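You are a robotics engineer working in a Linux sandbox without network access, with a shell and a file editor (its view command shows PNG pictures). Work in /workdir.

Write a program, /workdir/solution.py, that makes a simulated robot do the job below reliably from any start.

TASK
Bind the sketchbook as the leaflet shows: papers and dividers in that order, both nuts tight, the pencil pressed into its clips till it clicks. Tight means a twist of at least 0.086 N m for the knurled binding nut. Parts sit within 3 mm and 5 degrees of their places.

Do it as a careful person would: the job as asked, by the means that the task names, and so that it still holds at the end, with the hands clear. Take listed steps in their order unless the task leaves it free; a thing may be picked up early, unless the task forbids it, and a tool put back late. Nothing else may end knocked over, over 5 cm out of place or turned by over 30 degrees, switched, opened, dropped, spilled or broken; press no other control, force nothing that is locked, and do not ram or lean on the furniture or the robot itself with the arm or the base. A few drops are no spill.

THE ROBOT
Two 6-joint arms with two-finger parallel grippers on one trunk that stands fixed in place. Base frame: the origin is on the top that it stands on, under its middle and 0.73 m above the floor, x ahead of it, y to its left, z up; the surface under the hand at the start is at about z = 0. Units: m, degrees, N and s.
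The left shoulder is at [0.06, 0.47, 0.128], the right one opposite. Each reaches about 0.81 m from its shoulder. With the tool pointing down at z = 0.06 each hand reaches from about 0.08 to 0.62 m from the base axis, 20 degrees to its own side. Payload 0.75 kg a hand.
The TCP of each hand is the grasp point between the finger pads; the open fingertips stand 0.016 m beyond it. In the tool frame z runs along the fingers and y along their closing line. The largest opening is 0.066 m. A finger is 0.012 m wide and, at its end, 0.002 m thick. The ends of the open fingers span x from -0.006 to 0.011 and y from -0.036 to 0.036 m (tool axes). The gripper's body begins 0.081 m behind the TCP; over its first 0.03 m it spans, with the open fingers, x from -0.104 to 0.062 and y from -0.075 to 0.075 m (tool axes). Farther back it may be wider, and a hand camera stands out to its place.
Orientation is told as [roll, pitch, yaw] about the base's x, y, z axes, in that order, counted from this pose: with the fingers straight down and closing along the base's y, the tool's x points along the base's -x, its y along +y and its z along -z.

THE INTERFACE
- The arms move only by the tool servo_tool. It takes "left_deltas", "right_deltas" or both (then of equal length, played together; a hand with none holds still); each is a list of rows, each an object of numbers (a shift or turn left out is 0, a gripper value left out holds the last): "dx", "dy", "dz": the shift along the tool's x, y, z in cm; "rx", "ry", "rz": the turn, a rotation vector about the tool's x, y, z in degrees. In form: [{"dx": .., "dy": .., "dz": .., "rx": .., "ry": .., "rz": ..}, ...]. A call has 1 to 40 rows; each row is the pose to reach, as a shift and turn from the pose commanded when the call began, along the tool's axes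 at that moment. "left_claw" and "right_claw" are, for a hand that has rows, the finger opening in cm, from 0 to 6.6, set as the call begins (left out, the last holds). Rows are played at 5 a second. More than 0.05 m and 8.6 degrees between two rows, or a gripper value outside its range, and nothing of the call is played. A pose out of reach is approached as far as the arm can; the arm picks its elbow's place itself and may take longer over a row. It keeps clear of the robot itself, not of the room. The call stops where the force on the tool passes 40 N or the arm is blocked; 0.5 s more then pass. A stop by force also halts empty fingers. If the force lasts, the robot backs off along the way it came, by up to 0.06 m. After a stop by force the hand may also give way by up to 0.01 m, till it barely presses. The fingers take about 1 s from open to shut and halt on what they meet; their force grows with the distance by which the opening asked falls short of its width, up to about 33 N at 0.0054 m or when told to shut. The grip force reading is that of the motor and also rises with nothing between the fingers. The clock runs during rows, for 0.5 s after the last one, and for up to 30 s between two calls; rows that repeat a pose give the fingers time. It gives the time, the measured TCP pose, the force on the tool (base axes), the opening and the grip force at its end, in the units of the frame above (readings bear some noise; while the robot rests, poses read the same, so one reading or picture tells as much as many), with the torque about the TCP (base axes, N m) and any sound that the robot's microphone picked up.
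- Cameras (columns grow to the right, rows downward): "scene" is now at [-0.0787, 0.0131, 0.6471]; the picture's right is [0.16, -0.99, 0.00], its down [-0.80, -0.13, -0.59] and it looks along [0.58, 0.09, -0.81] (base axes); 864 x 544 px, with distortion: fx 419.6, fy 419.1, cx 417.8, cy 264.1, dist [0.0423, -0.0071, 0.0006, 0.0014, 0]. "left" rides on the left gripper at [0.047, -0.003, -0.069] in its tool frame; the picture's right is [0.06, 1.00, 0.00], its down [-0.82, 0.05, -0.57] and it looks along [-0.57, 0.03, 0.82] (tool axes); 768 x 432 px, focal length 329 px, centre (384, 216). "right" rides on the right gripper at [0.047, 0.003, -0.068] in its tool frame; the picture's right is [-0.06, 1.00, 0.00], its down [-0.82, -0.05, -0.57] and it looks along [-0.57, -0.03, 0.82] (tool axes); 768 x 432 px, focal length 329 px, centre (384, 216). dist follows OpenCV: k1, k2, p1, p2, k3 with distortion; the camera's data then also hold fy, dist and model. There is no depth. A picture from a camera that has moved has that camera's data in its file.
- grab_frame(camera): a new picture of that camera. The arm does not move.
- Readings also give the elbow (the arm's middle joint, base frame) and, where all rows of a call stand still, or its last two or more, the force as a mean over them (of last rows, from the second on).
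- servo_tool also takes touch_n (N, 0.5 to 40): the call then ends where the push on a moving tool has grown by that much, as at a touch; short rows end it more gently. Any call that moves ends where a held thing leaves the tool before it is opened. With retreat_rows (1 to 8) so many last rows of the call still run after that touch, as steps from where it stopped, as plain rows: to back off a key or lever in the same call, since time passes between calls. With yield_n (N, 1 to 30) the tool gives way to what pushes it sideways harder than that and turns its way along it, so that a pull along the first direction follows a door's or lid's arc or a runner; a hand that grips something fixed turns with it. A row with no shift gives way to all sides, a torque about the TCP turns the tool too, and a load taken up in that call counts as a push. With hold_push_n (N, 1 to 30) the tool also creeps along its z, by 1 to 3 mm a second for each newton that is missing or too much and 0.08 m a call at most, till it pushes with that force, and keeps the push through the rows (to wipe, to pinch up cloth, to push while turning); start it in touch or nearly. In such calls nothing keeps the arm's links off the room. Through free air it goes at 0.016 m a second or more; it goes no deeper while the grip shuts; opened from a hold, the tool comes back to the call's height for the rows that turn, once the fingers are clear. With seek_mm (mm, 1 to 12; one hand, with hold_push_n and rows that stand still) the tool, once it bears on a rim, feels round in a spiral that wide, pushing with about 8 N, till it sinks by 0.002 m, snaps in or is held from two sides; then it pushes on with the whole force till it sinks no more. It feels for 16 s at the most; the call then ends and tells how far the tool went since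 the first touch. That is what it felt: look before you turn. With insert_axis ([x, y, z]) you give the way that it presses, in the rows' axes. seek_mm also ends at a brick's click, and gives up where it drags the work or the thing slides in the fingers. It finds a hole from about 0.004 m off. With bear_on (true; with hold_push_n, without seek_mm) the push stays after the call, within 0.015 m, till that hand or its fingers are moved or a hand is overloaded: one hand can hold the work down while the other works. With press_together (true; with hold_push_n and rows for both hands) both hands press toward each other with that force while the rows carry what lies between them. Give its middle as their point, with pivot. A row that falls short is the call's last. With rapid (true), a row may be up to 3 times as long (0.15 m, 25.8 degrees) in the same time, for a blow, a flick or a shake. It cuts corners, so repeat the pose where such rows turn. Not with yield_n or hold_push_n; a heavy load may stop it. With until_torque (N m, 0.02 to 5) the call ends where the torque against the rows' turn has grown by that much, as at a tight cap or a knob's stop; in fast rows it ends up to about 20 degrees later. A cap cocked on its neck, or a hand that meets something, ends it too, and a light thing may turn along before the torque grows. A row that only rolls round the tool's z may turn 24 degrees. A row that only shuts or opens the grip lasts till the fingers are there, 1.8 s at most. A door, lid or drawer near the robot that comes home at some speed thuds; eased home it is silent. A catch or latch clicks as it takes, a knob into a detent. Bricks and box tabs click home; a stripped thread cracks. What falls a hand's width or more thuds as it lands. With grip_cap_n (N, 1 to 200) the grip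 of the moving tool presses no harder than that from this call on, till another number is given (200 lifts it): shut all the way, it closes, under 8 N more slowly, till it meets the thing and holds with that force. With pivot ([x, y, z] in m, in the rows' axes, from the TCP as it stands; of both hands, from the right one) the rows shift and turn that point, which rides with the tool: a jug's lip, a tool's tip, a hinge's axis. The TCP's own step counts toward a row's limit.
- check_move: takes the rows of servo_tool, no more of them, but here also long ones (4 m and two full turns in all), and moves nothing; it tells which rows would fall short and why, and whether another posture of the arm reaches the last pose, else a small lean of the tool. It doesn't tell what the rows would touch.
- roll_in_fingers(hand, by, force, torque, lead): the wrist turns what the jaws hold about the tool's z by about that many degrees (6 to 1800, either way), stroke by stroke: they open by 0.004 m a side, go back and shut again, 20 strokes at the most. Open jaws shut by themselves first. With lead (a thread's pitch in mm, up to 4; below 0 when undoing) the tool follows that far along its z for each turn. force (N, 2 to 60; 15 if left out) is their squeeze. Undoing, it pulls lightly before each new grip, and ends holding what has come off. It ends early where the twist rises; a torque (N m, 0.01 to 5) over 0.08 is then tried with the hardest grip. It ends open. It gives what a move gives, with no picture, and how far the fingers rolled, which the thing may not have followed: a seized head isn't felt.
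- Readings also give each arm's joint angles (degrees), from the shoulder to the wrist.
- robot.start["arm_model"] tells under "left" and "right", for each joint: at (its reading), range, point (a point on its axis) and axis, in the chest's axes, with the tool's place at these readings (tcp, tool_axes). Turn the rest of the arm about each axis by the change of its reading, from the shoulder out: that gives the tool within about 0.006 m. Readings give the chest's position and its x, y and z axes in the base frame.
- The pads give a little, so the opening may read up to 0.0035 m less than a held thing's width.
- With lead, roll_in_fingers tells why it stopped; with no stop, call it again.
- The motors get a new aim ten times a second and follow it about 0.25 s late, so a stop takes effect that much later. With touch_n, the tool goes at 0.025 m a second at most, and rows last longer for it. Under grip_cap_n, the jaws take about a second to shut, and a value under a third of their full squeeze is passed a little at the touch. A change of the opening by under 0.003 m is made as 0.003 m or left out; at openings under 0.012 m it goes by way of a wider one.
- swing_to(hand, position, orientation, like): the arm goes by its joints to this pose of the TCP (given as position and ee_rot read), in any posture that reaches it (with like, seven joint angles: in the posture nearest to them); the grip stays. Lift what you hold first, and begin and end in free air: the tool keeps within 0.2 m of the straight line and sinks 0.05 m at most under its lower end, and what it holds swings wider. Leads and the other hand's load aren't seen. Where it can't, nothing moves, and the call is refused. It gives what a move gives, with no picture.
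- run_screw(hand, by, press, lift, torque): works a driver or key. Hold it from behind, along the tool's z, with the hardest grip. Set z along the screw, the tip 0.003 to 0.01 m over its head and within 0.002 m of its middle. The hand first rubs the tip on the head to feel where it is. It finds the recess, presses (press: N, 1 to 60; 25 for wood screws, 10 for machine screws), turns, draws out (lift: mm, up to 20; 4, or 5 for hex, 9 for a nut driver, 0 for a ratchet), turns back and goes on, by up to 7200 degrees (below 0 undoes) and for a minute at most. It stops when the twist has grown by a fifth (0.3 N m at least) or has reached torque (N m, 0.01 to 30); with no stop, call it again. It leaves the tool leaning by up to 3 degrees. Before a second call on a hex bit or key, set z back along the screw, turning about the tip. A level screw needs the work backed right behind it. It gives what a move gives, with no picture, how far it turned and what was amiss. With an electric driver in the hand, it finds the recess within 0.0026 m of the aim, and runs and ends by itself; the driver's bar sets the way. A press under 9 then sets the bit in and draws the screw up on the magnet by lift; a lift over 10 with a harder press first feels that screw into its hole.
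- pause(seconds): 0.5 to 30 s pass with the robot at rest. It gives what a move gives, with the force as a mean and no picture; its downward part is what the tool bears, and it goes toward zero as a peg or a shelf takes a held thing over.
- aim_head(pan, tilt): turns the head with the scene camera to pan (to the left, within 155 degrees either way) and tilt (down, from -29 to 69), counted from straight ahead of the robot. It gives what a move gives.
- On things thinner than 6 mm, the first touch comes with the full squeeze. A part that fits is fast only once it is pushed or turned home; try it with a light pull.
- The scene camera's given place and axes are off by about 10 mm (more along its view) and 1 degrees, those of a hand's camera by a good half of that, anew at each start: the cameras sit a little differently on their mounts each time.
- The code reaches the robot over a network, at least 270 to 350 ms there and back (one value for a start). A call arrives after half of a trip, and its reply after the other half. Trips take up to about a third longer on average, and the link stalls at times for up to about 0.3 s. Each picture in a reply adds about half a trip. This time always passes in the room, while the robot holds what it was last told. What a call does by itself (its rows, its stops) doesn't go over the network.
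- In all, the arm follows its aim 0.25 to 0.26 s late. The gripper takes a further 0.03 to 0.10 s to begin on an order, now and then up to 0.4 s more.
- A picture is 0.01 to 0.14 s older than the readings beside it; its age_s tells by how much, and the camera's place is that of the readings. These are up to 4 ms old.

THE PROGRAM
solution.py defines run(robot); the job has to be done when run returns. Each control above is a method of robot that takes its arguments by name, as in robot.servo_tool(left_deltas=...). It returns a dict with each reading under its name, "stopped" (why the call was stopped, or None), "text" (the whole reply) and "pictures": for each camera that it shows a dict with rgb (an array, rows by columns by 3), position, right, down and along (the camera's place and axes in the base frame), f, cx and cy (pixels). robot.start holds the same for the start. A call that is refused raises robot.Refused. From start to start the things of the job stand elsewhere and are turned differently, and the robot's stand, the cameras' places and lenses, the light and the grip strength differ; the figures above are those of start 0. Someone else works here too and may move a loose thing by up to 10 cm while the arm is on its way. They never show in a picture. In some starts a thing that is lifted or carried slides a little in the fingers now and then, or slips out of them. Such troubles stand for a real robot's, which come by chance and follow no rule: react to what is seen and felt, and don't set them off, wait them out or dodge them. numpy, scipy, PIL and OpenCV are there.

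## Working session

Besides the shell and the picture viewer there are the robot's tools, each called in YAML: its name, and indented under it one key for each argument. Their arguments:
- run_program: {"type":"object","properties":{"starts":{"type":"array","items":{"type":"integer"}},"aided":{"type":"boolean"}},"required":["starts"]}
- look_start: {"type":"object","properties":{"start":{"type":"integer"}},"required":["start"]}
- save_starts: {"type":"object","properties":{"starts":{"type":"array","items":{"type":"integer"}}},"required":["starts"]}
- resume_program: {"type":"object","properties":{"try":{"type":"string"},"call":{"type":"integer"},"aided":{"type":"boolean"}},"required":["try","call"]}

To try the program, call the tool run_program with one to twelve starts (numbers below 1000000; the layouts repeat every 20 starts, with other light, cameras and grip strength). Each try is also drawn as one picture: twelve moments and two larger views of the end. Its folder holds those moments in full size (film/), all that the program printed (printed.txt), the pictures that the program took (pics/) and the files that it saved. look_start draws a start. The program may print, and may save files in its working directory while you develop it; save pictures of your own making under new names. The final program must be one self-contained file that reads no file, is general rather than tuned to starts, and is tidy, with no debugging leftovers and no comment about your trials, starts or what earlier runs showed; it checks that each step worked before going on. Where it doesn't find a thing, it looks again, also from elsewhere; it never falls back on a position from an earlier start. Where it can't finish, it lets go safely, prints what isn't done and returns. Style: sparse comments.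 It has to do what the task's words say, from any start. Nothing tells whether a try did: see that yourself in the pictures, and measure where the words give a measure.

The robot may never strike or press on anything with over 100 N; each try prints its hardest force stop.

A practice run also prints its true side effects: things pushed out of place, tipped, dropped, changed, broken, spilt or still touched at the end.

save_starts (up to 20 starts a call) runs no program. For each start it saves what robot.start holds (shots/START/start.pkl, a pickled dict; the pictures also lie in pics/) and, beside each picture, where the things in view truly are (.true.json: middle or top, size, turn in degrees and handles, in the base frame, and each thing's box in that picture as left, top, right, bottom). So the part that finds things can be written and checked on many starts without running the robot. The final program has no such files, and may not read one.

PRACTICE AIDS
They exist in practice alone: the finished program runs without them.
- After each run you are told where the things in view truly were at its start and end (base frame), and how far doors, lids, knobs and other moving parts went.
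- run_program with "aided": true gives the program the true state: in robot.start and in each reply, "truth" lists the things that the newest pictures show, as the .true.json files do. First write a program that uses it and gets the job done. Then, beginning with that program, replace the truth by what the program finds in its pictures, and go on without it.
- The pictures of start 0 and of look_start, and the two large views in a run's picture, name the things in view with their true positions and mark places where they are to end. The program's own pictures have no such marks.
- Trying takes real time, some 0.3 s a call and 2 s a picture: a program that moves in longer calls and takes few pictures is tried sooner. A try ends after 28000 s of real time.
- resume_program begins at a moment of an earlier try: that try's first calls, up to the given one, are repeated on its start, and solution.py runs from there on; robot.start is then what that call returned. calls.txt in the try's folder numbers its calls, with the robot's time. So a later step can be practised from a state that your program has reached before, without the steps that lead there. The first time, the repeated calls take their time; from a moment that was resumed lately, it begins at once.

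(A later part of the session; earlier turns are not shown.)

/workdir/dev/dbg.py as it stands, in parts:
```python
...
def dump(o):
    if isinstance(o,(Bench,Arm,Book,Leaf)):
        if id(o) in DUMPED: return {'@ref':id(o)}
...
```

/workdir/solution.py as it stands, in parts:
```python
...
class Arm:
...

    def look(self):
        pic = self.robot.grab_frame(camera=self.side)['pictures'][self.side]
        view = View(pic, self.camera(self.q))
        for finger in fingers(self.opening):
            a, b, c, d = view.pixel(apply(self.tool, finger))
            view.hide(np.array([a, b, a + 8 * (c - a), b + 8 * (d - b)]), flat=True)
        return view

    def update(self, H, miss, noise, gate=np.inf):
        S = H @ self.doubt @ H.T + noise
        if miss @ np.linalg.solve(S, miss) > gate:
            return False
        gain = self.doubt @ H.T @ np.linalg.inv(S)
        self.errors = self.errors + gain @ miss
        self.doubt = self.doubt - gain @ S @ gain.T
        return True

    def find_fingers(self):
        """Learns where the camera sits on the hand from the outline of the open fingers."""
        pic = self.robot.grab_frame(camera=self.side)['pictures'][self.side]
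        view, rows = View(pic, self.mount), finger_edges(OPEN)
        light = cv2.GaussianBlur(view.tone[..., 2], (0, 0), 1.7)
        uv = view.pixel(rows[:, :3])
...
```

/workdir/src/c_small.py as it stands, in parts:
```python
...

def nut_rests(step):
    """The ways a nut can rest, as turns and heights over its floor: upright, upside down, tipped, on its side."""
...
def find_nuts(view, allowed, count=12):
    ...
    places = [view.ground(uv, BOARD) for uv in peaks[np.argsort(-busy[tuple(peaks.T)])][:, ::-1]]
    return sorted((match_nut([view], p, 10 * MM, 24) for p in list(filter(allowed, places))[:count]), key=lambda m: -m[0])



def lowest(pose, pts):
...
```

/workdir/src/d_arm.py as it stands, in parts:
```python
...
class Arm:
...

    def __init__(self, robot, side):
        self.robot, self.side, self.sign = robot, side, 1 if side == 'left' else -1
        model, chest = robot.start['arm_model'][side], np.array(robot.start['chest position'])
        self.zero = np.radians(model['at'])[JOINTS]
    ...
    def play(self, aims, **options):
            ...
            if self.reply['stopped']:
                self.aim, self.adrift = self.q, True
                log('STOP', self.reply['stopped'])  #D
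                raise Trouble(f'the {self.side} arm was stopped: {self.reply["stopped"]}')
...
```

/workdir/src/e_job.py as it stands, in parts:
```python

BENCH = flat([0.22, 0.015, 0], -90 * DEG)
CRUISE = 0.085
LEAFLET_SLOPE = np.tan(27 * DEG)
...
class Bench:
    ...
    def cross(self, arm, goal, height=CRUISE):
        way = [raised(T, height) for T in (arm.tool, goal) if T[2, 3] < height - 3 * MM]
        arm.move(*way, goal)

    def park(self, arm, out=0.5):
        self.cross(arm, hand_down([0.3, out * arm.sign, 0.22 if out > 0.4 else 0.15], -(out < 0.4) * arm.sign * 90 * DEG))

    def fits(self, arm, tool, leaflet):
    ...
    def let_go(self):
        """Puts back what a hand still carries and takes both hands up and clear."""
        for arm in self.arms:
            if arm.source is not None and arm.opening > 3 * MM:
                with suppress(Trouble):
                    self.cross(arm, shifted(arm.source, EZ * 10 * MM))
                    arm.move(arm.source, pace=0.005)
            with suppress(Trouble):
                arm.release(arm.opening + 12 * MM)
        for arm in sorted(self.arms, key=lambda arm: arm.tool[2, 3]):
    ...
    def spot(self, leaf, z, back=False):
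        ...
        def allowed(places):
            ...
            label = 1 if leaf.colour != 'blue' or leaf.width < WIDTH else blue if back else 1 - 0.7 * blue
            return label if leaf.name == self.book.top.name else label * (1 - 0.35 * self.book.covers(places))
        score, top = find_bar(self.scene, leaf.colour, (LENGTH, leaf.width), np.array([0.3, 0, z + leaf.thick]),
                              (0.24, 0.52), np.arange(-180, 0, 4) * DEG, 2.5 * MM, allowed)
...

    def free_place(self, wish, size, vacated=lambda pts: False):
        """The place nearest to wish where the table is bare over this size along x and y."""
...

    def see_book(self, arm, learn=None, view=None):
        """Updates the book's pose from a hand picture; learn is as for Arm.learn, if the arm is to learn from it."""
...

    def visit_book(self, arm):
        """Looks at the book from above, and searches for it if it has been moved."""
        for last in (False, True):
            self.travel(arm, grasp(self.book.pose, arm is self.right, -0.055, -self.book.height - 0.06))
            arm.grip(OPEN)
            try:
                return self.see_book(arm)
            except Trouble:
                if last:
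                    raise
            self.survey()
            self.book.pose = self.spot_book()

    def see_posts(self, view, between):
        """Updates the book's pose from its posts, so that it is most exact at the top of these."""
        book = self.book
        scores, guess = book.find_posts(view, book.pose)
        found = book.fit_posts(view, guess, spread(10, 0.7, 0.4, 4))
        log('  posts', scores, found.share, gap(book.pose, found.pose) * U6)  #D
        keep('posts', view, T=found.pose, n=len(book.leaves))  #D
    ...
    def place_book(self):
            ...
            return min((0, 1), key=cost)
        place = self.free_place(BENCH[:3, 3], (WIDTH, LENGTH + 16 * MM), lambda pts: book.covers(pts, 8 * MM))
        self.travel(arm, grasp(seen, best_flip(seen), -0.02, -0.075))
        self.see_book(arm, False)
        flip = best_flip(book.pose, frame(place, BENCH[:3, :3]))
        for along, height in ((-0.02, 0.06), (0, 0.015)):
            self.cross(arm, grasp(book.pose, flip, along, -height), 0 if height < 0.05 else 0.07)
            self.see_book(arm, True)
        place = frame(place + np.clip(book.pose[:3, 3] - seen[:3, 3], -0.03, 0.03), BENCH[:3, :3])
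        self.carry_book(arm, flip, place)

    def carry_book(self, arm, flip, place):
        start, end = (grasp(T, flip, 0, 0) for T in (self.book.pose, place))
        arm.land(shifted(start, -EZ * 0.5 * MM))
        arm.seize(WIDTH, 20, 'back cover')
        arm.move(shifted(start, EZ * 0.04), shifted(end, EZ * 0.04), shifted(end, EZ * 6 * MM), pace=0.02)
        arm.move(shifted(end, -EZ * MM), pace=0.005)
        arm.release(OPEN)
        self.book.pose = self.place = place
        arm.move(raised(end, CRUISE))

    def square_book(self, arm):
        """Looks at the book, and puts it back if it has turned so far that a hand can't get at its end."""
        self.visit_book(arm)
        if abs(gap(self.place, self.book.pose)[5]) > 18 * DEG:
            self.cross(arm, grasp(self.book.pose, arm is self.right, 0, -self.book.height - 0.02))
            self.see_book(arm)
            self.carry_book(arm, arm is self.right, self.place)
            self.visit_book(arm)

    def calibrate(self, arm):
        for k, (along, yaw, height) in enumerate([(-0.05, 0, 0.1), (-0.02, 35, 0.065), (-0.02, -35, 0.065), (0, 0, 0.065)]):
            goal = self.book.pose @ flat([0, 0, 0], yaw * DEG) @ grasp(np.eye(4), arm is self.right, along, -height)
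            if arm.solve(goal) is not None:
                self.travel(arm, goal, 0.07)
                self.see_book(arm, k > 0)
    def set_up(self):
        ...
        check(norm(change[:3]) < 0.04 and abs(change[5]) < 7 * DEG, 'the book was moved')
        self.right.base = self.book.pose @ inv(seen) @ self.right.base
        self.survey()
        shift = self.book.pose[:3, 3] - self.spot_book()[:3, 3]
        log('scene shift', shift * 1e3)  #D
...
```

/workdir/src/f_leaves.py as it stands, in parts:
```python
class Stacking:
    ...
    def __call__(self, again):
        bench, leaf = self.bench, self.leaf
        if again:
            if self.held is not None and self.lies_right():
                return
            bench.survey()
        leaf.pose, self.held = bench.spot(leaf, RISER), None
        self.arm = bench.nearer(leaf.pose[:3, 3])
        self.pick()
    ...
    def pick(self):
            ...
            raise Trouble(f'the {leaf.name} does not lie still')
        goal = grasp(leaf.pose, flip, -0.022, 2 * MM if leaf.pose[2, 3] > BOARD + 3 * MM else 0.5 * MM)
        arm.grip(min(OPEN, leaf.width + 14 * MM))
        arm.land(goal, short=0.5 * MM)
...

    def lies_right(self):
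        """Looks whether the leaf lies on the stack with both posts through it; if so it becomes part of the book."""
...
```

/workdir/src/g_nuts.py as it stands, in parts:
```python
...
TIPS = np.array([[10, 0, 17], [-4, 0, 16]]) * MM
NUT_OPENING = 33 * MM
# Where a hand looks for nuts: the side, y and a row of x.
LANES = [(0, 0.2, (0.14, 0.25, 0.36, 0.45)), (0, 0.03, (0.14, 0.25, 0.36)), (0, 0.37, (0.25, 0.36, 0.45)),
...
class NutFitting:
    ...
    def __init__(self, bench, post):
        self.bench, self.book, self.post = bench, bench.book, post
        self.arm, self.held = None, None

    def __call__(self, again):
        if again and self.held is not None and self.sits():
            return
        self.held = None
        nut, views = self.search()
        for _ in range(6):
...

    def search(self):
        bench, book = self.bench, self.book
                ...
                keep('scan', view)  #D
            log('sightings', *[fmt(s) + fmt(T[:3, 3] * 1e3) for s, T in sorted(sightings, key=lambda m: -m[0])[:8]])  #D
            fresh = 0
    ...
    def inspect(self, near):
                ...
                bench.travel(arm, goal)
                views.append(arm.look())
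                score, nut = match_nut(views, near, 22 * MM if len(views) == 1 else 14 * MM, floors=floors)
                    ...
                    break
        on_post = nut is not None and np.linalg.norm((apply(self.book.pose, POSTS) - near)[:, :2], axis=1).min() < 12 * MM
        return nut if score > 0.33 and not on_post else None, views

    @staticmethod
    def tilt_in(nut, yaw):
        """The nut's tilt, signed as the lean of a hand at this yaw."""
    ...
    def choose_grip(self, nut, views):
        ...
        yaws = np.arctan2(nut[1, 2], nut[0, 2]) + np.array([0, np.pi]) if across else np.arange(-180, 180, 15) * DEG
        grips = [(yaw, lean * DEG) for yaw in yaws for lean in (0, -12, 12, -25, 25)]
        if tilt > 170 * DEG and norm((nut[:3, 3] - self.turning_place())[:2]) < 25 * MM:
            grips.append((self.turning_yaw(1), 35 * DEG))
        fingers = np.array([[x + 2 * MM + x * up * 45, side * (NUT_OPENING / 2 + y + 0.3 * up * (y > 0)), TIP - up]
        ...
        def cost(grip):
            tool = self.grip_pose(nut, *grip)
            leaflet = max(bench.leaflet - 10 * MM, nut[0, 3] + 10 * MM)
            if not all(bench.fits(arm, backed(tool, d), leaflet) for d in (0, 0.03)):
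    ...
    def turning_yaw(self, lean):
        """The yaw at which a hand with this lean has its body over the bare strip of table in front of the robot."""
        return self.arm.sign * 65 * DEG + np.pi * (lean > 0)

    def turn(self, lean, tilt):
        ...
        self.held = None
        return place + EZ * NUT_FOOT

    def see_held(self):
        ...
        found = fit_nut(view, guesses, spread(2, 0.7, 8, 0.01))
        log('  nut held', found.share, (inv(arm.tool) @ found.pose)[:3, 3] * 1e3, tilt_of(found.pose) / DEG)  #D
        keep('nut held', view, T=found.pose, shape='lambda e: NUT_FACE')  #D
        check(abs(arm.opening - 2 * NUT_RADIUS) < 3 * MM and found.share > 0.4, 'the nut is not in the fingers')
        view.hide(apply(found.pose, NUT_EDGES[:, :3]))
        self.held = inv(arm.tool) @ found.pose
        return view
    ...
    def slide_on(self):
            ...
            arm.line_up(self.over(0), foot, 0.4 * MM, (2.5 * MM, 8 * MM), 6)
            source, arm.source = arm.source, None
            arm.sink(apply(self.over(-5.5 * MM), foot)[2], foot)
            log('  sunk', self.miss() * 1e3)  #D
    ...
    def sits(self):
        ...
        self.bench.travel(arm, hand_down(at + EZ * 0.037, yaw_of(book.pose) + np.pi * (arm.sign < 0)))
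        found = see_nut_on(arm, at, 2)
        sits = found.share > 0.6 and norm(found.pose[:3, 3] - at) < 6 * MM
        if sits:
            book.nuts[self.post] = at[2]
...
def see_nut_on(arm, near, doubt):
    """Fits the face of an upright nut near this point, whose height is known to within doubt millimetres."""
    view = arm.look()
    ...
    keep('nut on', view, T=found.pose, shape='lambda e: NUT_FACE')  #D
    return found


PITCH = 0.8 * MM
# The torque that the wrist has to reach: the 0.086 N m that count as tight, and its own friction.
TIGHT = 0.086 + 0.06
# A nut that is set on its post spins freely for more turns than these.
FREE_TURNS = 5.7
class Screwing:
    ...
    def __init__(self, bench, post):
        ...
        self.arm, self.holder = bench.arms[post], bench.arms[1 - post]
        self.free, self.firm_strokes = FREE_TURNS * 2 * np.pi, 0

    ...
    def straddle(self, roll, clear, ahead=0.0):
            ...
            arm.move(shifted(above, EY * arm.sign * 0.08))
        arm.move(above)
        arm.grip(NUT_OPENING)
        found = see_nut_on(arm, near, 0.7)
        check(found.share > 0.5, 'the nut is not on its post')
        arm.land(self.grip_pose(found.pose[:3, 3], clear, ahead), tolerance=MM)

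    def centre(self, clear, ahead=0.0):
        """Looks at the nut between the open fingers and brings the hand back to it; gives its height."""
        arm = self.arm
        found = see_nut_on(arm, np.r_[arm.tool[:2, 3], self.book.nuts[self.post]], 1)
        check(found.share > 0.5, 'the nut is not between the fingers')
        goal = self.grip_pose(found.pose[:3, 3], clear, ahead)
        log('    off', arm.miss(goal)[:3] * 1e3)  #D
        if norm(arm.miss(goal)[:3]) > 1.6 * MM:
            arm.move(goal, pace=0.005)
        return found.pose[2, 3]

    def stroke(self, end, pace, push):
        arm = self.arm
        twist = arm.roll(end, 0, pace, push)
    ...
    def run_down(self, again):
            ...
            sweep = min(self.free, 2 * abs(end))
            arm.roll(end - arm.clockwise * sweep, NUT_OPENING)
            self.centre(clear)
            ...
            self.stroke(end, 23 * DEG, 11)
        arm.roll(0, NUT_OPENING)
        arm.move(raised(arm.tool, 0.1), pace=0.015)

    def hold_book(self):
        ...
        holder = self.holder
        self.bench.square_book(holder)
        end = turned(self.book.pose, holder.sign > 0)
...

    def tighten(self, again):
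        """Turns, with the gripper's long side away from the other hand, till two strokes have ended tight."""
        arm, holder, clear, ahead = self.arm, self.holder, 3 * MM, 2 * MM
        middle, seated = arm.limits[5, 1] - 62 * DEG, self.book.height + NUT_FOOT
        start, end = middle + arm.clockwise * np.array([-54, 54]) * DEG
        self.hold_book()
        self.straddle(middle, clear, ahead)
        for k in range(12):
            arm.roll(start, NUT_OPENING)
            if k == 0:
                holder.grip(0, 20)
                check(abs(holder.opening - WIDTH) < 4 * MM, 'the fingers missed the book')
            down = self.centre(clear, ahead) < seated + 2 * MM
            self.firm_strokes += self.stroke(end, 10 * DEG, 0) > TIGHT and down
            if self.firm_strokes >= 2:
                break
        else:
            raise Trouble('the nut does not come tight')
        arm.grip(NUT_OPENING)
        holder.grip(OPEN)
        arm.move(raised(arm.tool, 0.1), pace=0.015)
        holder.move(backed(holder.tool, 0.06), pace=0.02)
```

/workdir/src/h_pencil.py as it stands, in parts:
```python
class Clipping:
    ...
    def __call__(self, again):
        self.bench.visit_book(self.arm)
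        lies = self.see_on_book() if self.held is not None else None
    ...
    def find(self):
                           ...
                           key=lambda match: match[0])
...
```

View /workdir/v/a.png

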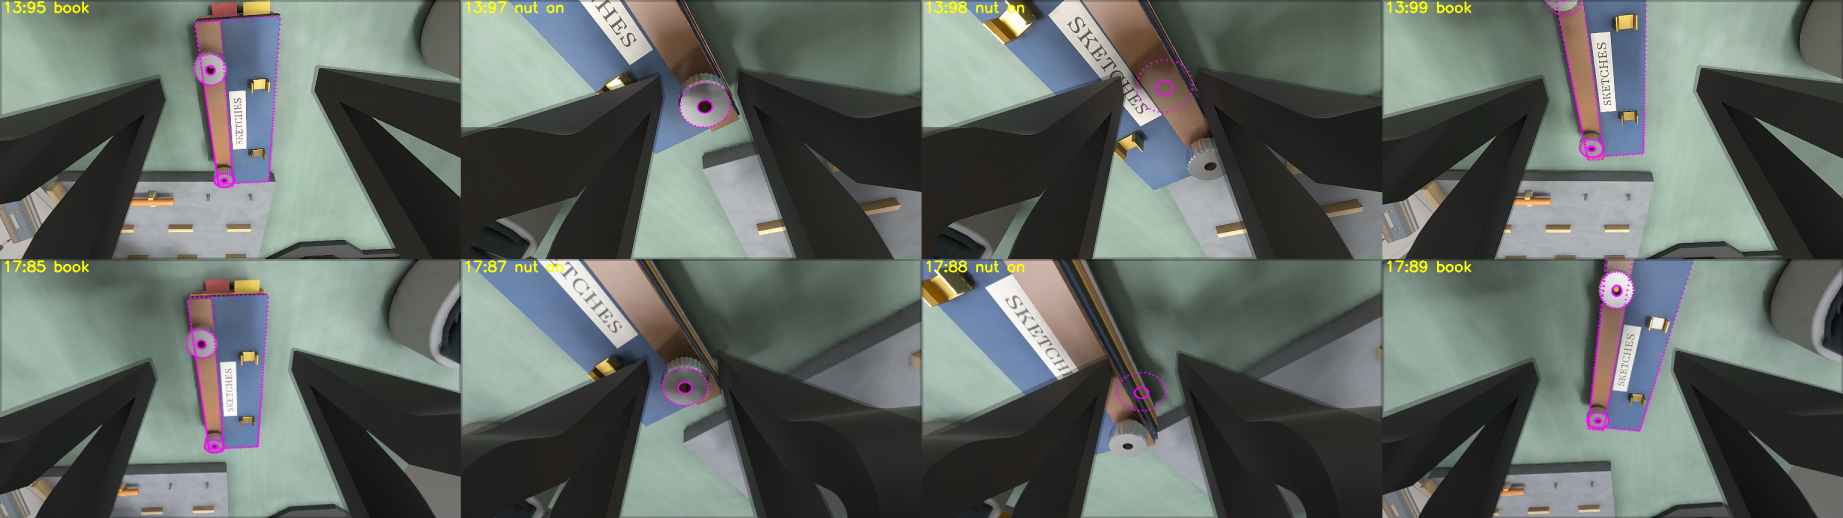

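```bash
cd /workdir && cp -r src dev/src_040 && cat > /tmp/ed1.py <<'E'
exec(open('dev/ed.py').read())
# ---- arm
p='src/d_arm.py'
sub(p,"""    def __init__(self, robot, side):
        self.robot, self.side, self.sign = robot, side, 1 if side == 'left' else -1
""","""    def __init__(self, robot, side, both):
        self.robot, self.side, self.sign, self.both = robot, side, 1 if side == 'left' else -1, both
""")
sub(p,"""                self.aim, self.adrift = self.q, True
""","""                for arm in self.both:
                    arm.take(self.reply)
                    arm.aim, arm.adrift = arm.q, True
""")
# ---- pencil
p='src/h_pencil.py'
cut(p,"        score, guess = max((find_pencil(view, np.r_[pencil","        keep('pencil', view, T=found.pose",
"""
        def match(z):
            score, guess = find_pencil(view, np.r_[pencil[:2, 3], z], (0.04, 0.04), yaws)
            return score, fit_pencil(view, guess, spread(8, 4, 0.5, 3))
        rough = max((match(z * MM)[1] for z in (4, 13, 22, 29, 42)), key=lambda found: found.share)
        score, found = match(rough.pose[2, 3])
        log('  pencil', score, found.share, rough.pose[2, 3] * 1e3, found.pose[:3, 3] * 1e3, rotvec(found.pose[:3, :3]) / DEG)  #D
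""")
sub(p,"check(score > 0.3 and found.share > 0.4, 'the pencil is not where it was')","check(score > 0.3 and found.share > 0.55, 'the pencil is not where it was')")
sub(p,"if score > 0.3 and found.share > 0.4 else None","if score > 0.4 and found.share > 0.55 else None")
sub(p,"self.bench.visit_book(self.arm)","self.bench.square_book(self.arm)")
# ---- small
p='src/c_small.py'
sub(p,"""def nut_rests(step):""",'''def relief(view, pose):
    """How far the face of a nut that seems to be upright is from plain; the collar of one upside down shows in it."""
    rings = np.array([ring(EZ * NUT_HALF, r * MM, 28)[:, :3] for r in (5, 5.7, 6.4, 7.1, 7.8)])
    light = sample(view.tone[..., 2], view.pixel(apply(pose, rings)))
    return float(np.sqrt(np.mean(np.diff(light, 2, axis=0) ** 2)))


def right_way_up(views, nut):
    """Decides, for a nut that lies on one of its faces, which one that is."""
    floor = nut[2, 3] - (NUT_FOOT if nut[2, 2] > 0 else NUT_HALF)
    upright = frame([*nut[:2, 3], floor + NUT_FOOT])
    reliefs = [relief(view, fit_nut(view, [upright], spread(2, 0.7, 0.5, 0.01)).pose) for view in views]
    log('  relief', reliefs)  #D
    return upright if min(reliefs) < 0.025 else frame([*nut[:2, 3], floor + NUT_HALF], rot(EY * np.pi))


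def nut_rests(step):''')
sub(p,"""    return sorted((match_nut([view], p, 10 * MM, 24) for p in list(filter(allowed, places))[:count]), key=lambda m: -m[0])


""","""    white = view.likeness('white')
    places = [p for p in places if allowed(p) and sample(white, view.pixel(ring(p, 17 * MM, 16)[:, :3])).mean() < 0.5]
    return [match_nut([view], p, 10 * MM, 24) for p in places[:count]]

""")
E
python /tmp/ed1.py && sed -i 's/self.left, self.right = self.arms = \[Arm(robot, side) for side in (.left., .right.)\]/self.arms = []\n        self.arms += [Arm(robot, side, self.arms) for side in ('"'left', 'right'"')]\n        self.left, self.right = self.arms/' src/e_job.py && grep -n 'self.arms = ' -A3 src/e_job.py
cat > dev/t23.py <<'E'
exec(open('/workdir/dev/lib.py').read())
for run in ['040_start12','040_start13','040_start16','040_start30','040_start31']:
    V=views('/workdir/runs/'+run)
    for k,d in enumerate(V):
        if d['tag']=='pencil' and V[k-1]['tag']=='scene':
            sc,view=unkeep(V[k-1]),unkeep(d)
            s,pencil=find_pencil(sc,np.array([0.3,0,0.025]),(0.24,0.52),np.arange(-90,90,2)*DEG,2*MM)
            yaws=yaw_of(pencil)+np.arange(-8,8.5)*DEG
            def match(z):
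                score,guess=find_pencil(view,np.r_[pencil[:2,3],z],(0.04,0.04),yaws)
                return score,fit_pencil(view,guess,spread(8,4,0.5,3))
            ms=[match(z*MM) for z in (4,13,22,29,42)]
            r=max((m[1] for m in ms),key=lambda f:f.share); s,f=match(r.pose[2,3])
            print(run,k,' '.join('%.2f/%.2f/%.0f'%(m[0],m[1].share,m[1].pose[2,3]*1e3) for m in ms),'-> %.2f %.2f'%(s,f.share),f.pose[:3,3]*1e3,'%.0f'%(yaw_of(f.pose)/DEG))
E
python dev/t23.py
```

```text
20:        self.arms = []
21-        self.arms += [Arm(robot, side, self.arms) for side in ('left', 'right')]
22-        self.left, self.right = self.arms
23-        self.book, self.place = Book(), BENCH
040_start12 103 0.72/0.49/-4 0.70/0.94/29 0.69/0.93/29 0.69/0.93/29 0.67/0.84/38 -> 0.69 0.93 [422.12 157.55  29.23] 3
040_start12 110 0.70/0.53/3 0.69/0.51/12 0.68/0.94/29 0.68/0.94/29 0.66/0.84/38 -> 0.69 0.94 [420.19 154.83  29.45] 3
040_start12 120 0.70/0.47/1 0.69/0.67/21 0.68/0.93/30 0.68/0.93/30 0.66/0.84/38 -> 0.69 0.93 [420.16 154.96  29.67] 3
040_start12 126 0.72/0.52/2 0.70/0.53/21 0.70/0.96/30 0.70/0.96/30 0.67/0.86/38 -> 0.70 0.96 [420.13 154.98  29.65] 3
040_start13 120 0.71/0.44/-0 0.70/0.92/28 0.70/0.92/28 0.69/0.92/28 0.66/0.86/34 -> 0.69 0.92 [351.2  179.49  28.08] -5
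040_start16 119 0.52/0.56/-2 0.50/0.31/13 0.50/0.96/29 0.51/0.96/29 0.49/0.88/37 -> 0.51 0.96 [408.86 202.09  28.96] 21
040_start16 123 0.58/0.54/-1 0.55/0.27/14 0.53/0.96/29 0.55/0.97/29 0.52/0.86/37 -> 0.55 0.97 [408.98 202.19  29.08] 21
040_start16 127 0.68/0.53/5 0.66/0.50/8 0.65/0.95/29 0.65/0.95/29 0.62/0.88/36 -> 0.65 0.95 [409.   202.08  28.65] 21
040_start16 131 0.60/0.53/-3 0.56/0.24/11 0.55/0.96/29 0.56/0.96/29 0.54/0.85/37 -> 0.56 0.96 [408.83 202.25  29.08] 21
040_start16 135 0.61/0.56/-6 0.59/0.23/14 0.58/0.96/29 0.59/0.96/29 0.56/0.89/36 -> 0.59 0.96 [408.99 202.04  28.7 ] 21
040_start30 123 0.83/0.64/18 0.84/0.92/29 0.85/0.92/29 0.85/0.92/29 0.79/0.81/38 -> 0.85 0.92 [352.06 227.41  28.91] -4
040_start31 114 0.80/0.49/17 0.81/0.85/27 0.83/0.85/28 0.82/0.86/28 0.77/0.79/36 -> 0.84 0.86 [388.97 216.61  27.58] 4
```

```bash
cd /workdir && grep -n 'inspect\|grip\|take\|turned\|at \[\|seized' runs/040_start39/log.txt | tail -22 | cut -c1-150; python dev/show2.py 040 4 0.6 39:116z,117z,118z,119z,120z,121z,122z,123z
```

```text
168:1097 29.8m #108   inspect 0.36 [269.6 -6.88 10.3] 90.00 -90.00
169:1104 29.9m #109   inspect 0.27 [273.9 13.5 28.3] 90.00 180.00
170:1116 30.1m #110   inspect 0.29 [262.2 12.4 10.3] 90.00 90.00
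171:1133 30.3m #111   inspect 0.21 [275.2 15.1 28.3] 90.00 180.00
172:1146 30.5m #112   inspect 0.32 [489.5 188.6 28.3] 90.00 -15.00
173:1153 30.6m #113   inspect 0.22 [490.5 182.6 10.3] 90.00 -90.00
174:1169 30.8m #114   inspect 0.16 [488.4 170.7 10.3] 90.00 -120.00
175:1182 30.9m #115   inspect 0.34 [445.9 123.8 10.9] 51.50 -75.00
176:1189 31.0m #116   inspect 0.36 [446.6 123.8 10.9] 51.50 -60.00
177:1201 31.2m #117   inspect 0.40 [446.6 123.8 10.9] 51.50 -60.00
178:1218 31.4m #118   inspect 0.46 [446.6 123.8 10.9] 51.50 -60.00
179:1218 31.4m #119   grip [120.0 25.0] 3.63 0.08
180:1225 31.5m #119   take 0.53 0.72 [-0.93 -1.53 -0.03 0.01 -0.04 -7.45]
181:1246 31.9m #120   at [-4.82 -1.90 0.09 -0.14 1.18 0.18]
182:1248 32.0m #120   seized nut 20.10 25.80
183:1268 32.4m #120   turned 25.00 35.00 -51.50 [0.33 1.86 -0.97 0.05 -0.01 -0.05]
184:1279 32.5m #122   inspect 0.81 [122.2 202.2 8.50] 0.00 0.00
185:1286 32.6m #123   inspect 0.79 [122.9 201.5 8.50] 0.00 0.00
186:1286 32.6m #124   grip [-75.0 0.00] 0.00 0.00
187:1294 32.7m #124   take 0.71 0.78 [-0.64 -0.14 -0.07 0.06 0.03 1.71]
188:1309 32.8m #125   at [-0.07 0.15 0.32 -0.08 0.01 0.03]
189:1311 32.9m #125   seized nut 19.40 26.40Traceback (most recent call last):
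  File "/workdir/dev/show2.py", line 14, in <module>
    im=crop(v,items,d['T'][:3,3],3,(768,432)) if zoom else cv2.resize(draw(v,items),(768,432))
                    ~^^^^^
KeyError: 'T'
```

View /workdir/v/a.png

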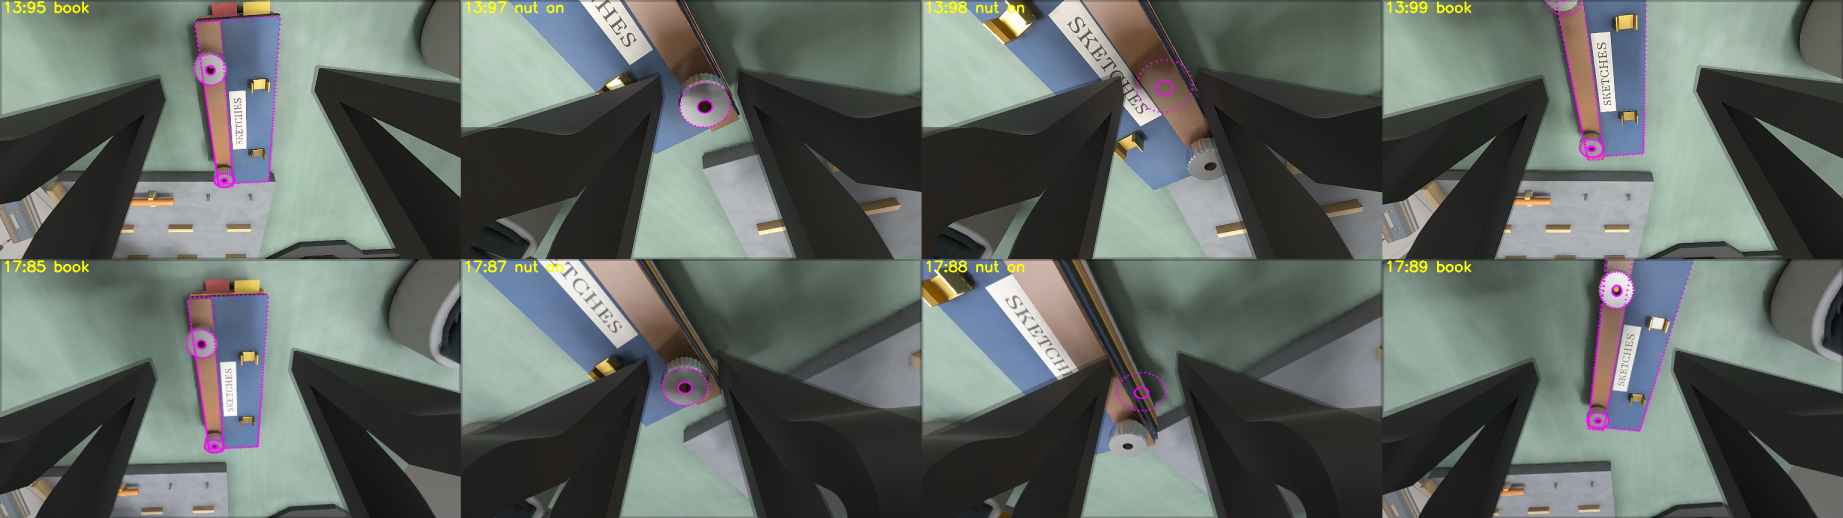

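```bash
cd /workdir && python dev/show2.py 040 3 0.8 39:115z,116z,117z,118z,119z,120z,115,121,119
```

```text
(no output)
```

View /workdir/v/a.png

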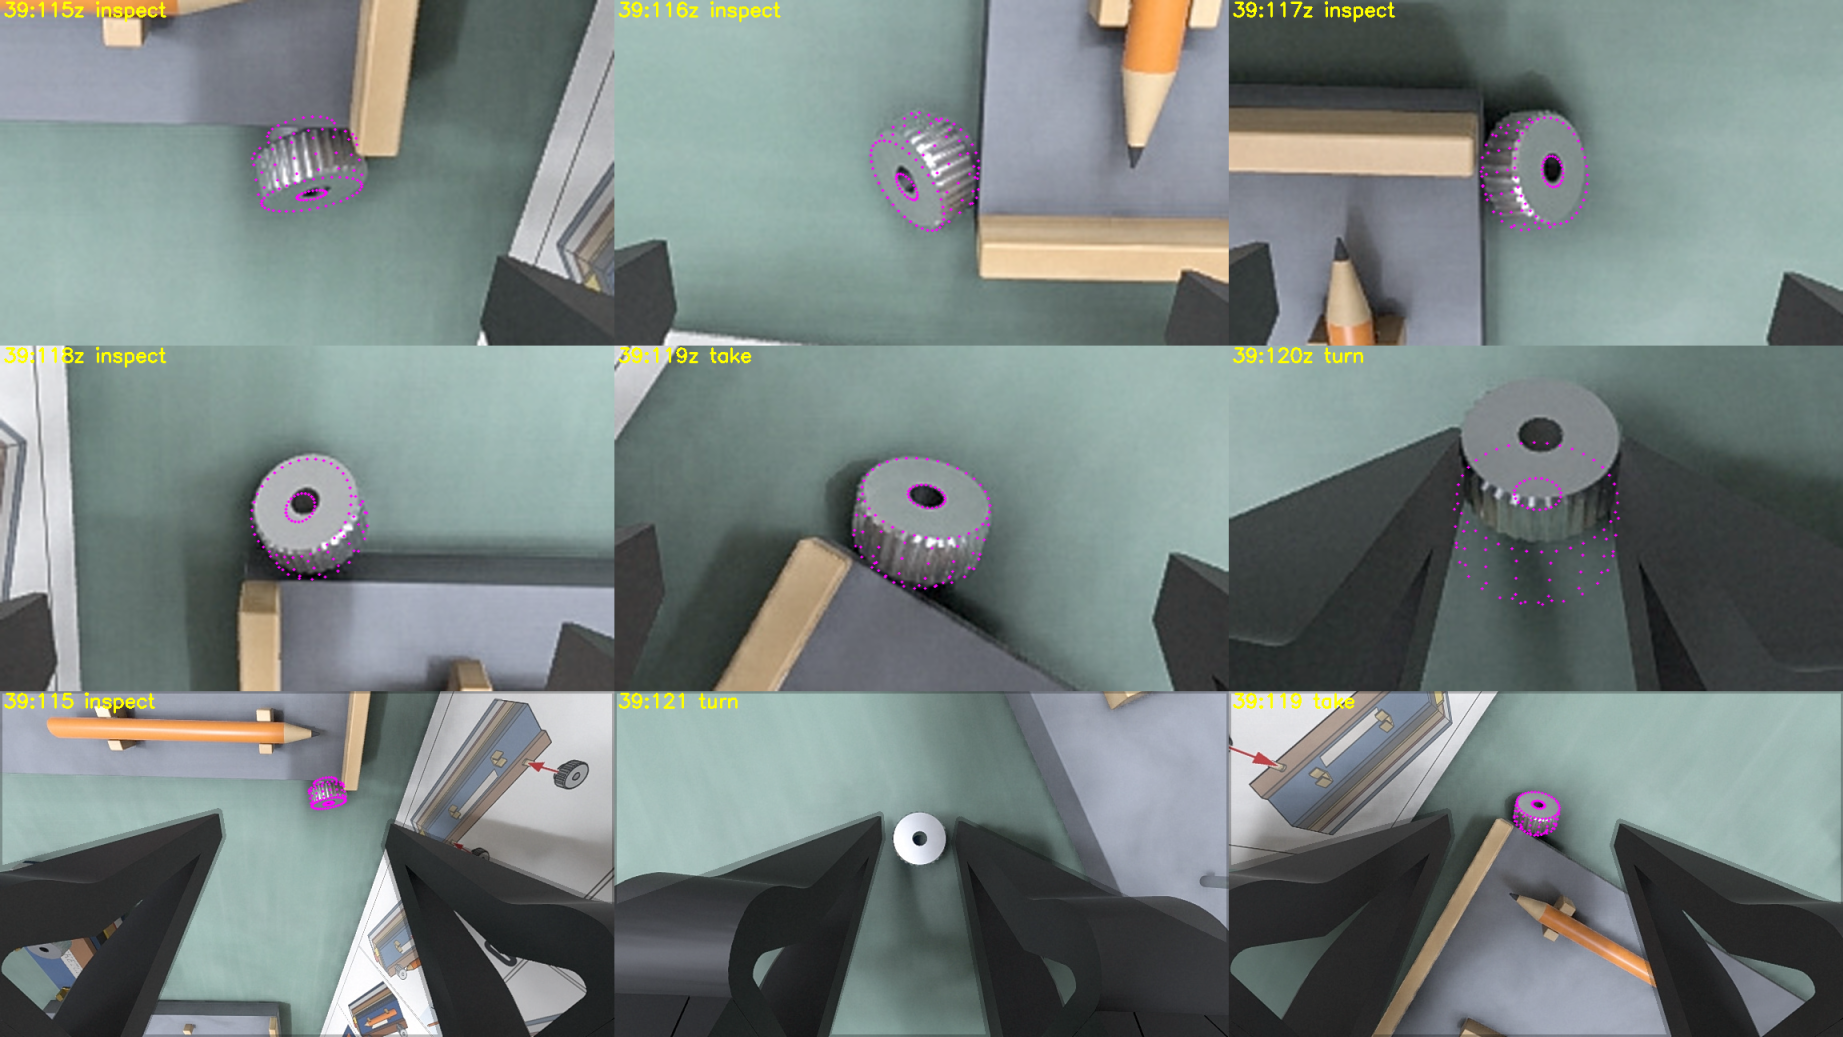

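```bash
cd /workdir && cat > /tmp/ed2.py <<'E'
exec(open('dev/ed.py').read())
p='src/e_job.py'
sub(p,"BENCH = flat([0.22, 0.015, 0], -90 * DEG)\n","""BENCH = flat([0.22, 0.025, 0], -90 * DEG)
# Where both arms reach all of the book: the lowest and highest x and y of its middle.
BENCH_LIMITS = np.array([[0.135, 0.018], [0.225, 0.062]])
""")
sub(p,"""        arm.move(*way, goal)
""","""        arm.move(*way, goal)
        if norm(arm.miss(goal)[:3]) > 7 * MM and goal[2, 3] > 0.07:
            log('RESYNC', arm.side, arm.miss(goal) * U6)  #D
            arm.swing(arm.solve(goal))
""")
sub(p,"""            return label if leaf.name == self.book.top.name else label * (1 - 0.35 * self.book.covers(places))
""","""            for arm in self.arms:
                label = label * (np.linalg.norm((places - arm.points[0])[..., :2], axis=-1) > 0.16)
            return label if leaf.name == self.book.top.name else label * (1 - 0.35 * self.book.covers(places))
""")
cut(p,"    def free_place(","    def see_book(",'''    def free_place(self, vacated):
        """The place for the book that has bare table round it and is the handiest for both arms."""
        res, wish = 2.5 * MM, BENCH[:3, 3]
        table, _, grid = self.scene.plan(self.scene.likeness('table'), wish, (0.2, 0.25), res)
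        bare = cv2.morphologyEx(((table > 0.3) | vacated(grid)).astype(np.uint8), cv2.MORPH_CLOSE, np.ones((4, 4)))
        room = cv2.erode(bare, np.ones((int((LENGTH + 16 * MM) / res), int(WIDTH / res))))
        room = (cv2.distanceTransform(room, cv2.DIST_L2, 3) - cv2.distanceTransform(1 - room, cv2.DIST_L2, 3)) * res
        outside = ((grid[..., :2] < BENCH_LIMITS[0]) | (grid[..., :2] > BENCH_LIMITS[1])).any(-1)
        cost = np.linalg.norm(grid - wish, axis=2) + 4 * np.maximum(0, 30 * MM - room) + outside
        k = np.unravel_index(np.argmin(cost), cost.shape)
        log('free', grid[k] * 1e3, room[k] * 1e3)  #D
        return frame(grid[k], BENCH[:3, :3])

''')
cut(p,"    def visit_book(","    def see_posts(",'''    def visit_book(self, arm):
        """Looks at the book from above, and searches for it if it has been moved; gives the arm that saw it."""
        for last in (False, True):
            for visitor in (arm, self.other(arm)):
                goal = grasp(self.book.pose, visitor is self.right, -0.055, -self.book.height - 0.06)
                if all(visitor.solve(goal @ frame(-EX * ahead)) is not None for ahead in (0, 0.06)):
                    break
            self.travel(visitor, goal)
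            visitor.grip(OPEN)
            try:
                self.see_book(visitor)
                return visitor
            except Trouble:
                if last:
                    raise
            self.survey()
            self.book.pose = self.spot_book()

''')
cut(p,"        place = self.free_place(BENCH[:3, 3]","    def calibrate(",'''        self.travel(arm, grasp(seen, best_flip(seen), -0.02, -0.075))
        self.see_book(arm, False)
        flip = best_flip(book.pose, BENCH)
        for along, height in ((-0.02, 0.06), (0, 0.015)):
            self.cross(arm, grasp(book.pose, flip, along, -height), 0 if height < 0.05 else 0.07)
            self.see_book(arm, True)
        shift = np.clip(book.pose[:3, 3] - seen[:3, 3], -0.03, 0.03)
        self.scene.pose = shifted(self.scene.pose, shift)
        self.place = self.free_place(lambda pts: np.all(np.abs(apply(inv(seen), pts - shift)[..., :2]) < [0.088, 0.036], -1))
        self.carry_book(arm, flip, 0.04)

    def carry_book(self, arm, flip, lift):
        start, end = (grasp(T, flip, 0, 0) for T in (self.book.pose, self.place))
        arm.land(shifted(start, -EZ * 0.5 * MM))
        arm.seize(WIDTH, 20, 'back cover')
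        arm.move(shifted(start, EZ * lift), shifted(end, EZ * lift), shifted(end, EZ * 6 * MM), pace=0.02)
        arm.move(shifted(end, -EZ * MM), pace=0.005)
        arm.release(OPEN)
        self.book.pose = self.place
        arm.move(raised(end, CRUISE))

    def square_book(self, arm, turn=15 * DEG):
        """Looks at the book, and puts it back if it has strayed or turned too far. Loose leaves are hardly lifted."""
        book, visitor = self.book, self.visit_book(arm)
        strayed = gap(self.place, book.pose)
        if abs(strayed[5]) > turn or np.abs(strayed[:2]).max() > 22 * MM:
            log('SQUARE', strayed * U6)  #D
            self.cross(visitor, grasp(book.pose, visitor is self.right, 0, -max(book.height, 0.04) - 0.02))
            self.see_book(visitor)
            self.carry_book(visitor, visitor is self.right, 0.007 if book.bare and len(book.leaves) > 1 else 0.03)
            self.visit_book(arm)

''')
sub(p,"""        self.right.base = self.book.pose @ inv(seen) @ self.right.base
""","""        self.right.base = self.book.pose @ inv(seen) @ self.right.base
        self.place = frame(self.book.pose[:3, 3], BENCH[:3, :3])
""")

p='src/f_leaves.py'
sub(p,"""                return
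            bench.survey()
""","""                return
            with suppress(Trouble):
                bench.square_book(bench.left)
            bench.survey()
""")
sub(p,"""        goal = grasp(leaf.pose, flip, -0.022, 2 * MM if leaf.pose[2, 3] > BOARD + 3 * MM else 0.5 * MM)
""","""        raised_thin = leaf.pose[2, 3] > BOARD + 3 * MM and leaf.thick < 6 * MM
        goal = grasp(leaf.pose, flip, -0.022, (2 if raised_thin else 0.3) * MM)
""")
cut(p,"    def lies_right(",None,'''    def gap_under(self):
        """How far the leaf hangs over the stack, if both posts pass through it; else None."""
        arm, leaf, book = self.arm, self.leaf, self.book
        self.bench.travel(arm, grasp(book.pose, arm is self.bench.right, -0.03, -max(0.07, book.height + 0.05)))
        view, seat = arm.look(), book.pose @ book.seat(leaf)
        guesses = seat, find_leaf(view, leaf, seat, 0.03, 12)[1]
        found = max((fit_leaf(view, leaf, T, spread(3, 1.5, 3, 3)) for T in guesses), key=lambda found: found.hits)
        miss = apply(inv(seat) @ found.pose, leaf.holes) - leaf.holes
        colour = sample(view.likeness(leaf.colour), view.pixel(apply(found.pose, leaf.holes * [0.7, 1, 0] + EZ * leaf.thick)))
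        under = level(found.pose @ inv(book.seat(leaf)), 0)
        posts = min(book.find_posts(view, under, 2 * MM)[0])
        log('  lies', found.share, colour, miss.ravel() * 1e3, posts)  #D
        keep('lies', view, T=found.pose, leaf=leaf.name)  #D
        if found.share < 0.45 or colour.max() < 0.3:
            return None
        if np.abs(miss[:, :2]).max() > 4.5 * MM:
            if posts < 0.3:
                return None
            book.pose = under
        return miss[:, 2].max()

    def press_down(self, gap_under):
        arm, leaf, book = self.arm, self.leaf, self.book
        top = book.pose @ shifted(book.seat(leaf), EZ * leaf.thick)
        arm.grip(leaf.width / 2)
        arm.land(grasp(top, arm is self.bench.right, 0, 0), tolerance=1.5 * MM, short=2 * MM, above=gap_under + 6 * MM)
        arm.press(8)
        arm.move(raised(arm.tool, CRUISE), pace=0.015)
        arm.grip(OPEN)

    def lies_right(self):
        """Looks whether the leaf lies on the stack, and presses it down if it hangs; if so it becomes part of the book."""
        gap_under = self.gap_under()
        if gap_under is not None and gap_under > 3.5 * MM:
            self.press_down(gap_under)
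            gap_under = self.gap_under()
        right = gap_under is not None and gap_under < 4.5 * MM
        if right:
            self.book.leaves.append(self.leaf)
        return right
''')

p='src/g_nuts.py'
sub(p,"NUT_OPENING = 33 * MM\n","NUT_OPENING, WIDE_OPENING = 33 * MM, 42 * MM\nLABEL = box(66 * MM, 20 * MM, 35 * MM, 37 * MM) + EY * 3 * MM\n")
sub(p,"""        if again and self.held is not None and self.sits():
            return
""","""        if again:
            self.bench.square_book(self.bench.left)
            if self.tried and self.sits():
                return
""")
sub(p,"        self.arm, self.held = None, None\n","        self.arm, self.held, self.tried = None, None, False\n")
sub(p,"        self.held = None\n        nut, views = self.search()","        nut, views = self.search()")
sub(p,"""        self.held = None
        return place + EZ * NUT_FOOT""","""        return place + EZ * NUT_FOOT""")
cut(p,"    def search(self):","            log('sightings'",'''    def look(self):
        """A picture without the posts and the label's letters, which look too much like nuts."""
        view = self.arm.look()
        for part in [LABEL] + [post + box(24 * MM, 24 * MM, 36 * MM, 58 * MM) for post in POSTS]:
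            if np.all(apply(inv(view.pose) @ self.book.pose, part)[:, 2] > 0.02):
                view.hide(apply(self.book.pose, part))
        return view

    def search(self):
        bench, refuted = self.bench, []

        def allowed(p):
            return 0.04 < p[0] < bench.leaflet + 0.06 and abs(p[1]) < 0.55
        for side, y, xs in LANES:
            arm, sightings = bench.arms[side], []
            self.arm = arm
            for x in xs:
                bench.travel(arm, hand_down([x, y, 0.18], 0))
                view = self.look()
                sightings += [(score - 0.15 * self.book.covers(T[:3, 3], 15 * MM), T) for score, T in find_nuts(view, allowed)]
                keep('scan', view)  #D
''')
sub(p,"views.append(arm.look())","views.append(self.look())")
cut(p,"        on_post = nut is not None","    @staticmethod\n    def tilt_in",'''        if score < 0.33 + 0.12 * self.book.covers(near, 5 * MM):
            return None, views
        return nut if 10 * DEG < tilt_of(nut) < 170 * DEG else right_way_up(views, nut), views

''')
sub(p,"for lean in (0, -12, 12, -25, 25)]","for lean in (0, -6, 6, -12, 12, -25, 25)]")
sub(p,"grips.append((self.turning_yaw(1), 35 * DEG))","grips.append((self.turning_yaw(35 * DEG), 35 * DEG))")
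sub(p,"leaflet = max(bench.leaflet - 10 * MM, nut[0, 3] + 10 * MM)","leaflet = max(bench.leaflet - 5 * MM, nut[0, 3] + 10 * MM)")
sub(p,"""        return self.arm.sign * 65 * DEG + np.pi * (lean > 0)
""","""        yaws = self.arm.sign * np.array([65, 45, 25]) * DEG + np.pi * (lean > 0)
        place = self.turning_place() + EZ * TIP
        return next((yaw for yaw in yaws if self.bench.fits(self.arm, hand_down(place, yaw, lean), np.inf)), yaws[-1])
""")
sub(p,"""tilt_of(found.pose) / DEG)  #D
        keep('nut held'""","""tilt_of(found.pose) / DEG, relief(view, found.pose))  #D
        keep('nut held'""")
sub(p,"""'the nut is not in the fingers')
""","""'the nut is not in the fingers')
        check(relief(view, found.pose) < 0.09, 'the nut is upside down')
""")
sub(p,"            source, arm.source = arm.source, None\n","            source, arm.source, self.tried = arm.source, None, True\n")
sub(p,"""        found = see_nut_on(arm, at, 2)
        sits = found.share > 0.6 and norm(found.pose[:3, 3] - at) < 6 * MM
""","""        nut = see_nut_on(arm, at, 2)
        sits = nut is not None and norm(nut - at) < 6 * MM
""")
sub(p,'''"""Fits the face of an upright nut near this point, whose height is known to within doubt millimetres."""''','''"""The middle of an upright nut near this point, whose height is known to within doubt millimetres, or None."""''')
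sub(p,"""    return found


PITCH""","""    return found.pose[:3, 3] if scores.max() > 0.3 and found.share > 0.55 else None


PITCH""")
sub(p,"""# The torque that the wrist has to reach: the 0.086 N m that count as tight, and its own friction.
TIGHT = 0.086 + 0.06
""","TIGHT = 0.086\n")
sub(p,"self.free, self.firm_strokes = FREE_TURNS * 2 * np.pi, 0","self.free, self.twists = FREE_TURNS * 2 * np.pi, []")
cut(p,"        arm.move(above)\n","    def stroke(",'''        arm.move(above)
        arm.swing(arm.q)
        arm.grip(WIDE_OPENING)
        nut = see_nut_on(arm, near, 0.7)
        check(nut is not None, 'the nut is not on its post')
        arm.land(self.grip_pose(nut, clear, ahead), tolerance=MM)

    def centre(self, clear, ahead=0.0):
        """Looks at the nut between the open fingers and brings the hand back to it; gives its height."""
        arm = self.arm
        nut = see_nut_on(arm, np.r_[arm.tool[:2, 3], self.book.nuts[self.post]], 1)
        check(nut is not None, 'the nut is not between the fingers')
        goal = self.grip_pose(nut, clear, ahead)
        log('    off', arm.miss(goal)[:3] * 1e3)  #D
        if norm(arm.miss(goal)[:3]) > 1.6 * MM:
            arm.move(goal, pace=0.005)
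        return nut[2]

''')
sub(p,"arm.roll(end - arm.clockwise * sweep, NUT_OPENING)","arm.roll(end - arm.clockwise * sweep, WIDE_OPENING)")
sub(p,"""        arm.roll(0, NUT_OPENING)
        arm.move(raised(arm.tool, 0.1), pace=0.015)
""","""        arm.grip(WIDE_OPENING)
        arm.move(raised(arm.tool, 0.1), pace=0.015)
        arm.roll(0, OPEN)
""")
sub(p,"self.bench.square_book(holder)","self.bench.square_book(holder, 7 * DEG)")
cut(p,"    def tighten(",None,'''    def tighten(self, again):
        """Turns till three strokes have taken the twist that counts as tight, beyond what the wrist takes idly."""
        arm, holder, clear, ahead = self.arm, self.holder, 3 * MM, 2 * MM
        away_from_holder, seated, idle = arm.limits[5, 1] - 62 * DEG, self.book.height + NUT_FOOT, []
        self.hold_book()
        self.straddle(away_from_holder, clear, ahead)
        while len(self.twists) < 3:
            check(len(idle) < 12, 'the nut does not come tight')
            start, end = away_from_holder + arm.clockwise * np.array([-1, 1]) * (30 if self.twists else 54) * DEG
            idle.append(arm.roll(start, WIDE_OPENING, 10 * DEG))
            if len(idle) == 1:
                holder.grip(0, 20)
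                check(abs(holder.opening - WIDTH) < 4 * MM, 'the fingers missed the book')
            down = self.centre(clear, ahead) < seated + 2 * MM
            twist = self.stroke(end, 10 * DEG, 0) - np.median(idle)
            log('    net', twist, idle[-1], down)  #D
            if twist > TIGHT and down:
                self.twists.append(twist)
        print(f'the {arm.side} nut took a twist of {max(self.twists):.2f} N m')
        arm.grip(WIDE_OPENING)
        holder.grip(OPEN)
        arm.move(raised(arm.tool, 0.1), pace=0.015)
        holder.move(backed(holder.tool, 0.06), pace=0.02)
''')
E
python /tmp/ed2.py && sed -n 1,40p src/g_nuts.py && sed -i "s/if isinstance(o,(Bench,Arm,Book,Leaf)):/if isinstance(o,(Bench,Arm,Book,Leaf)):/" dev/dbg.py && sh dev/build.sh dev/x6.py && python -m pyflakes solution.py 2>/dev/null | head
```

```text
TURNING_PLACE = np.array([0.12, 0.2, 0])
TIPS = np.array([[10, 0, 17], [-4, 0, 16]]) * MM
NUT_OPENING, WIDE_OPENING = 33 * MM, 42 * MM
LABEL = box(66 * MM, 20 * MM, 35 * MM, 37 * MM) + EY * 3 * MM
# Where a hand looks for nuts: the side, y and a row of x.
LANES = [(0, 0.2, (0.14, 0.25, 0.36, 0.45)), (0, 0.03, (0.14, 0.25, 0.36)), (0, 0.37, (0.25, 0.36, 0.45)),
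         (1, -0.2, (0.14, 0.25, 0.36, 0.45))]


class NutFitting:
    """Finds a nut, stands it upright if need be, and slides it over the plain end of a post."""

    def __init__(self, bench, post):
        self.bench, self.book, self.post = bench, bench.book, post
        self.arm, self.held, self.tried = None, None, False

    def __call__(self, again):
        if again:
            self.bench.square_book(self.bench.left)
            if self.tried and self.sits():
                return
        nut, views = self.search()
        for _ in range(6):
            yaw, lean = self.choose_grip(nut, views)
            self.take(nut, yaw, lean)
            if lean == 0 and tilt_of(nut) < 10 * DEG:
                self.slide_on()
                return check(self.sits(), 'the nut does not sit on its post')
            nut, views = self.inspect(self.turn(lean, wrap(self.tilt_in(nut, yaw))))
            check(nut is not None, 'the nut rolled away')
        raise Trouble('the nut does not stand upright')

    def look(self):
        """A picture without the posts and the label's letters, which look too much like nuts."""
        view = self.arm.look()
        for part in [LABEL] + [post + box(24 * MM, 24 * MM, 36 * MM, 58 * MM) for post in POSTS]:
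            if np.all(apply(inv(view.pose) @ self.book.pose, part)[:, 2] > 0.02):
                view.hide(apply(self.book.pose, part))
```

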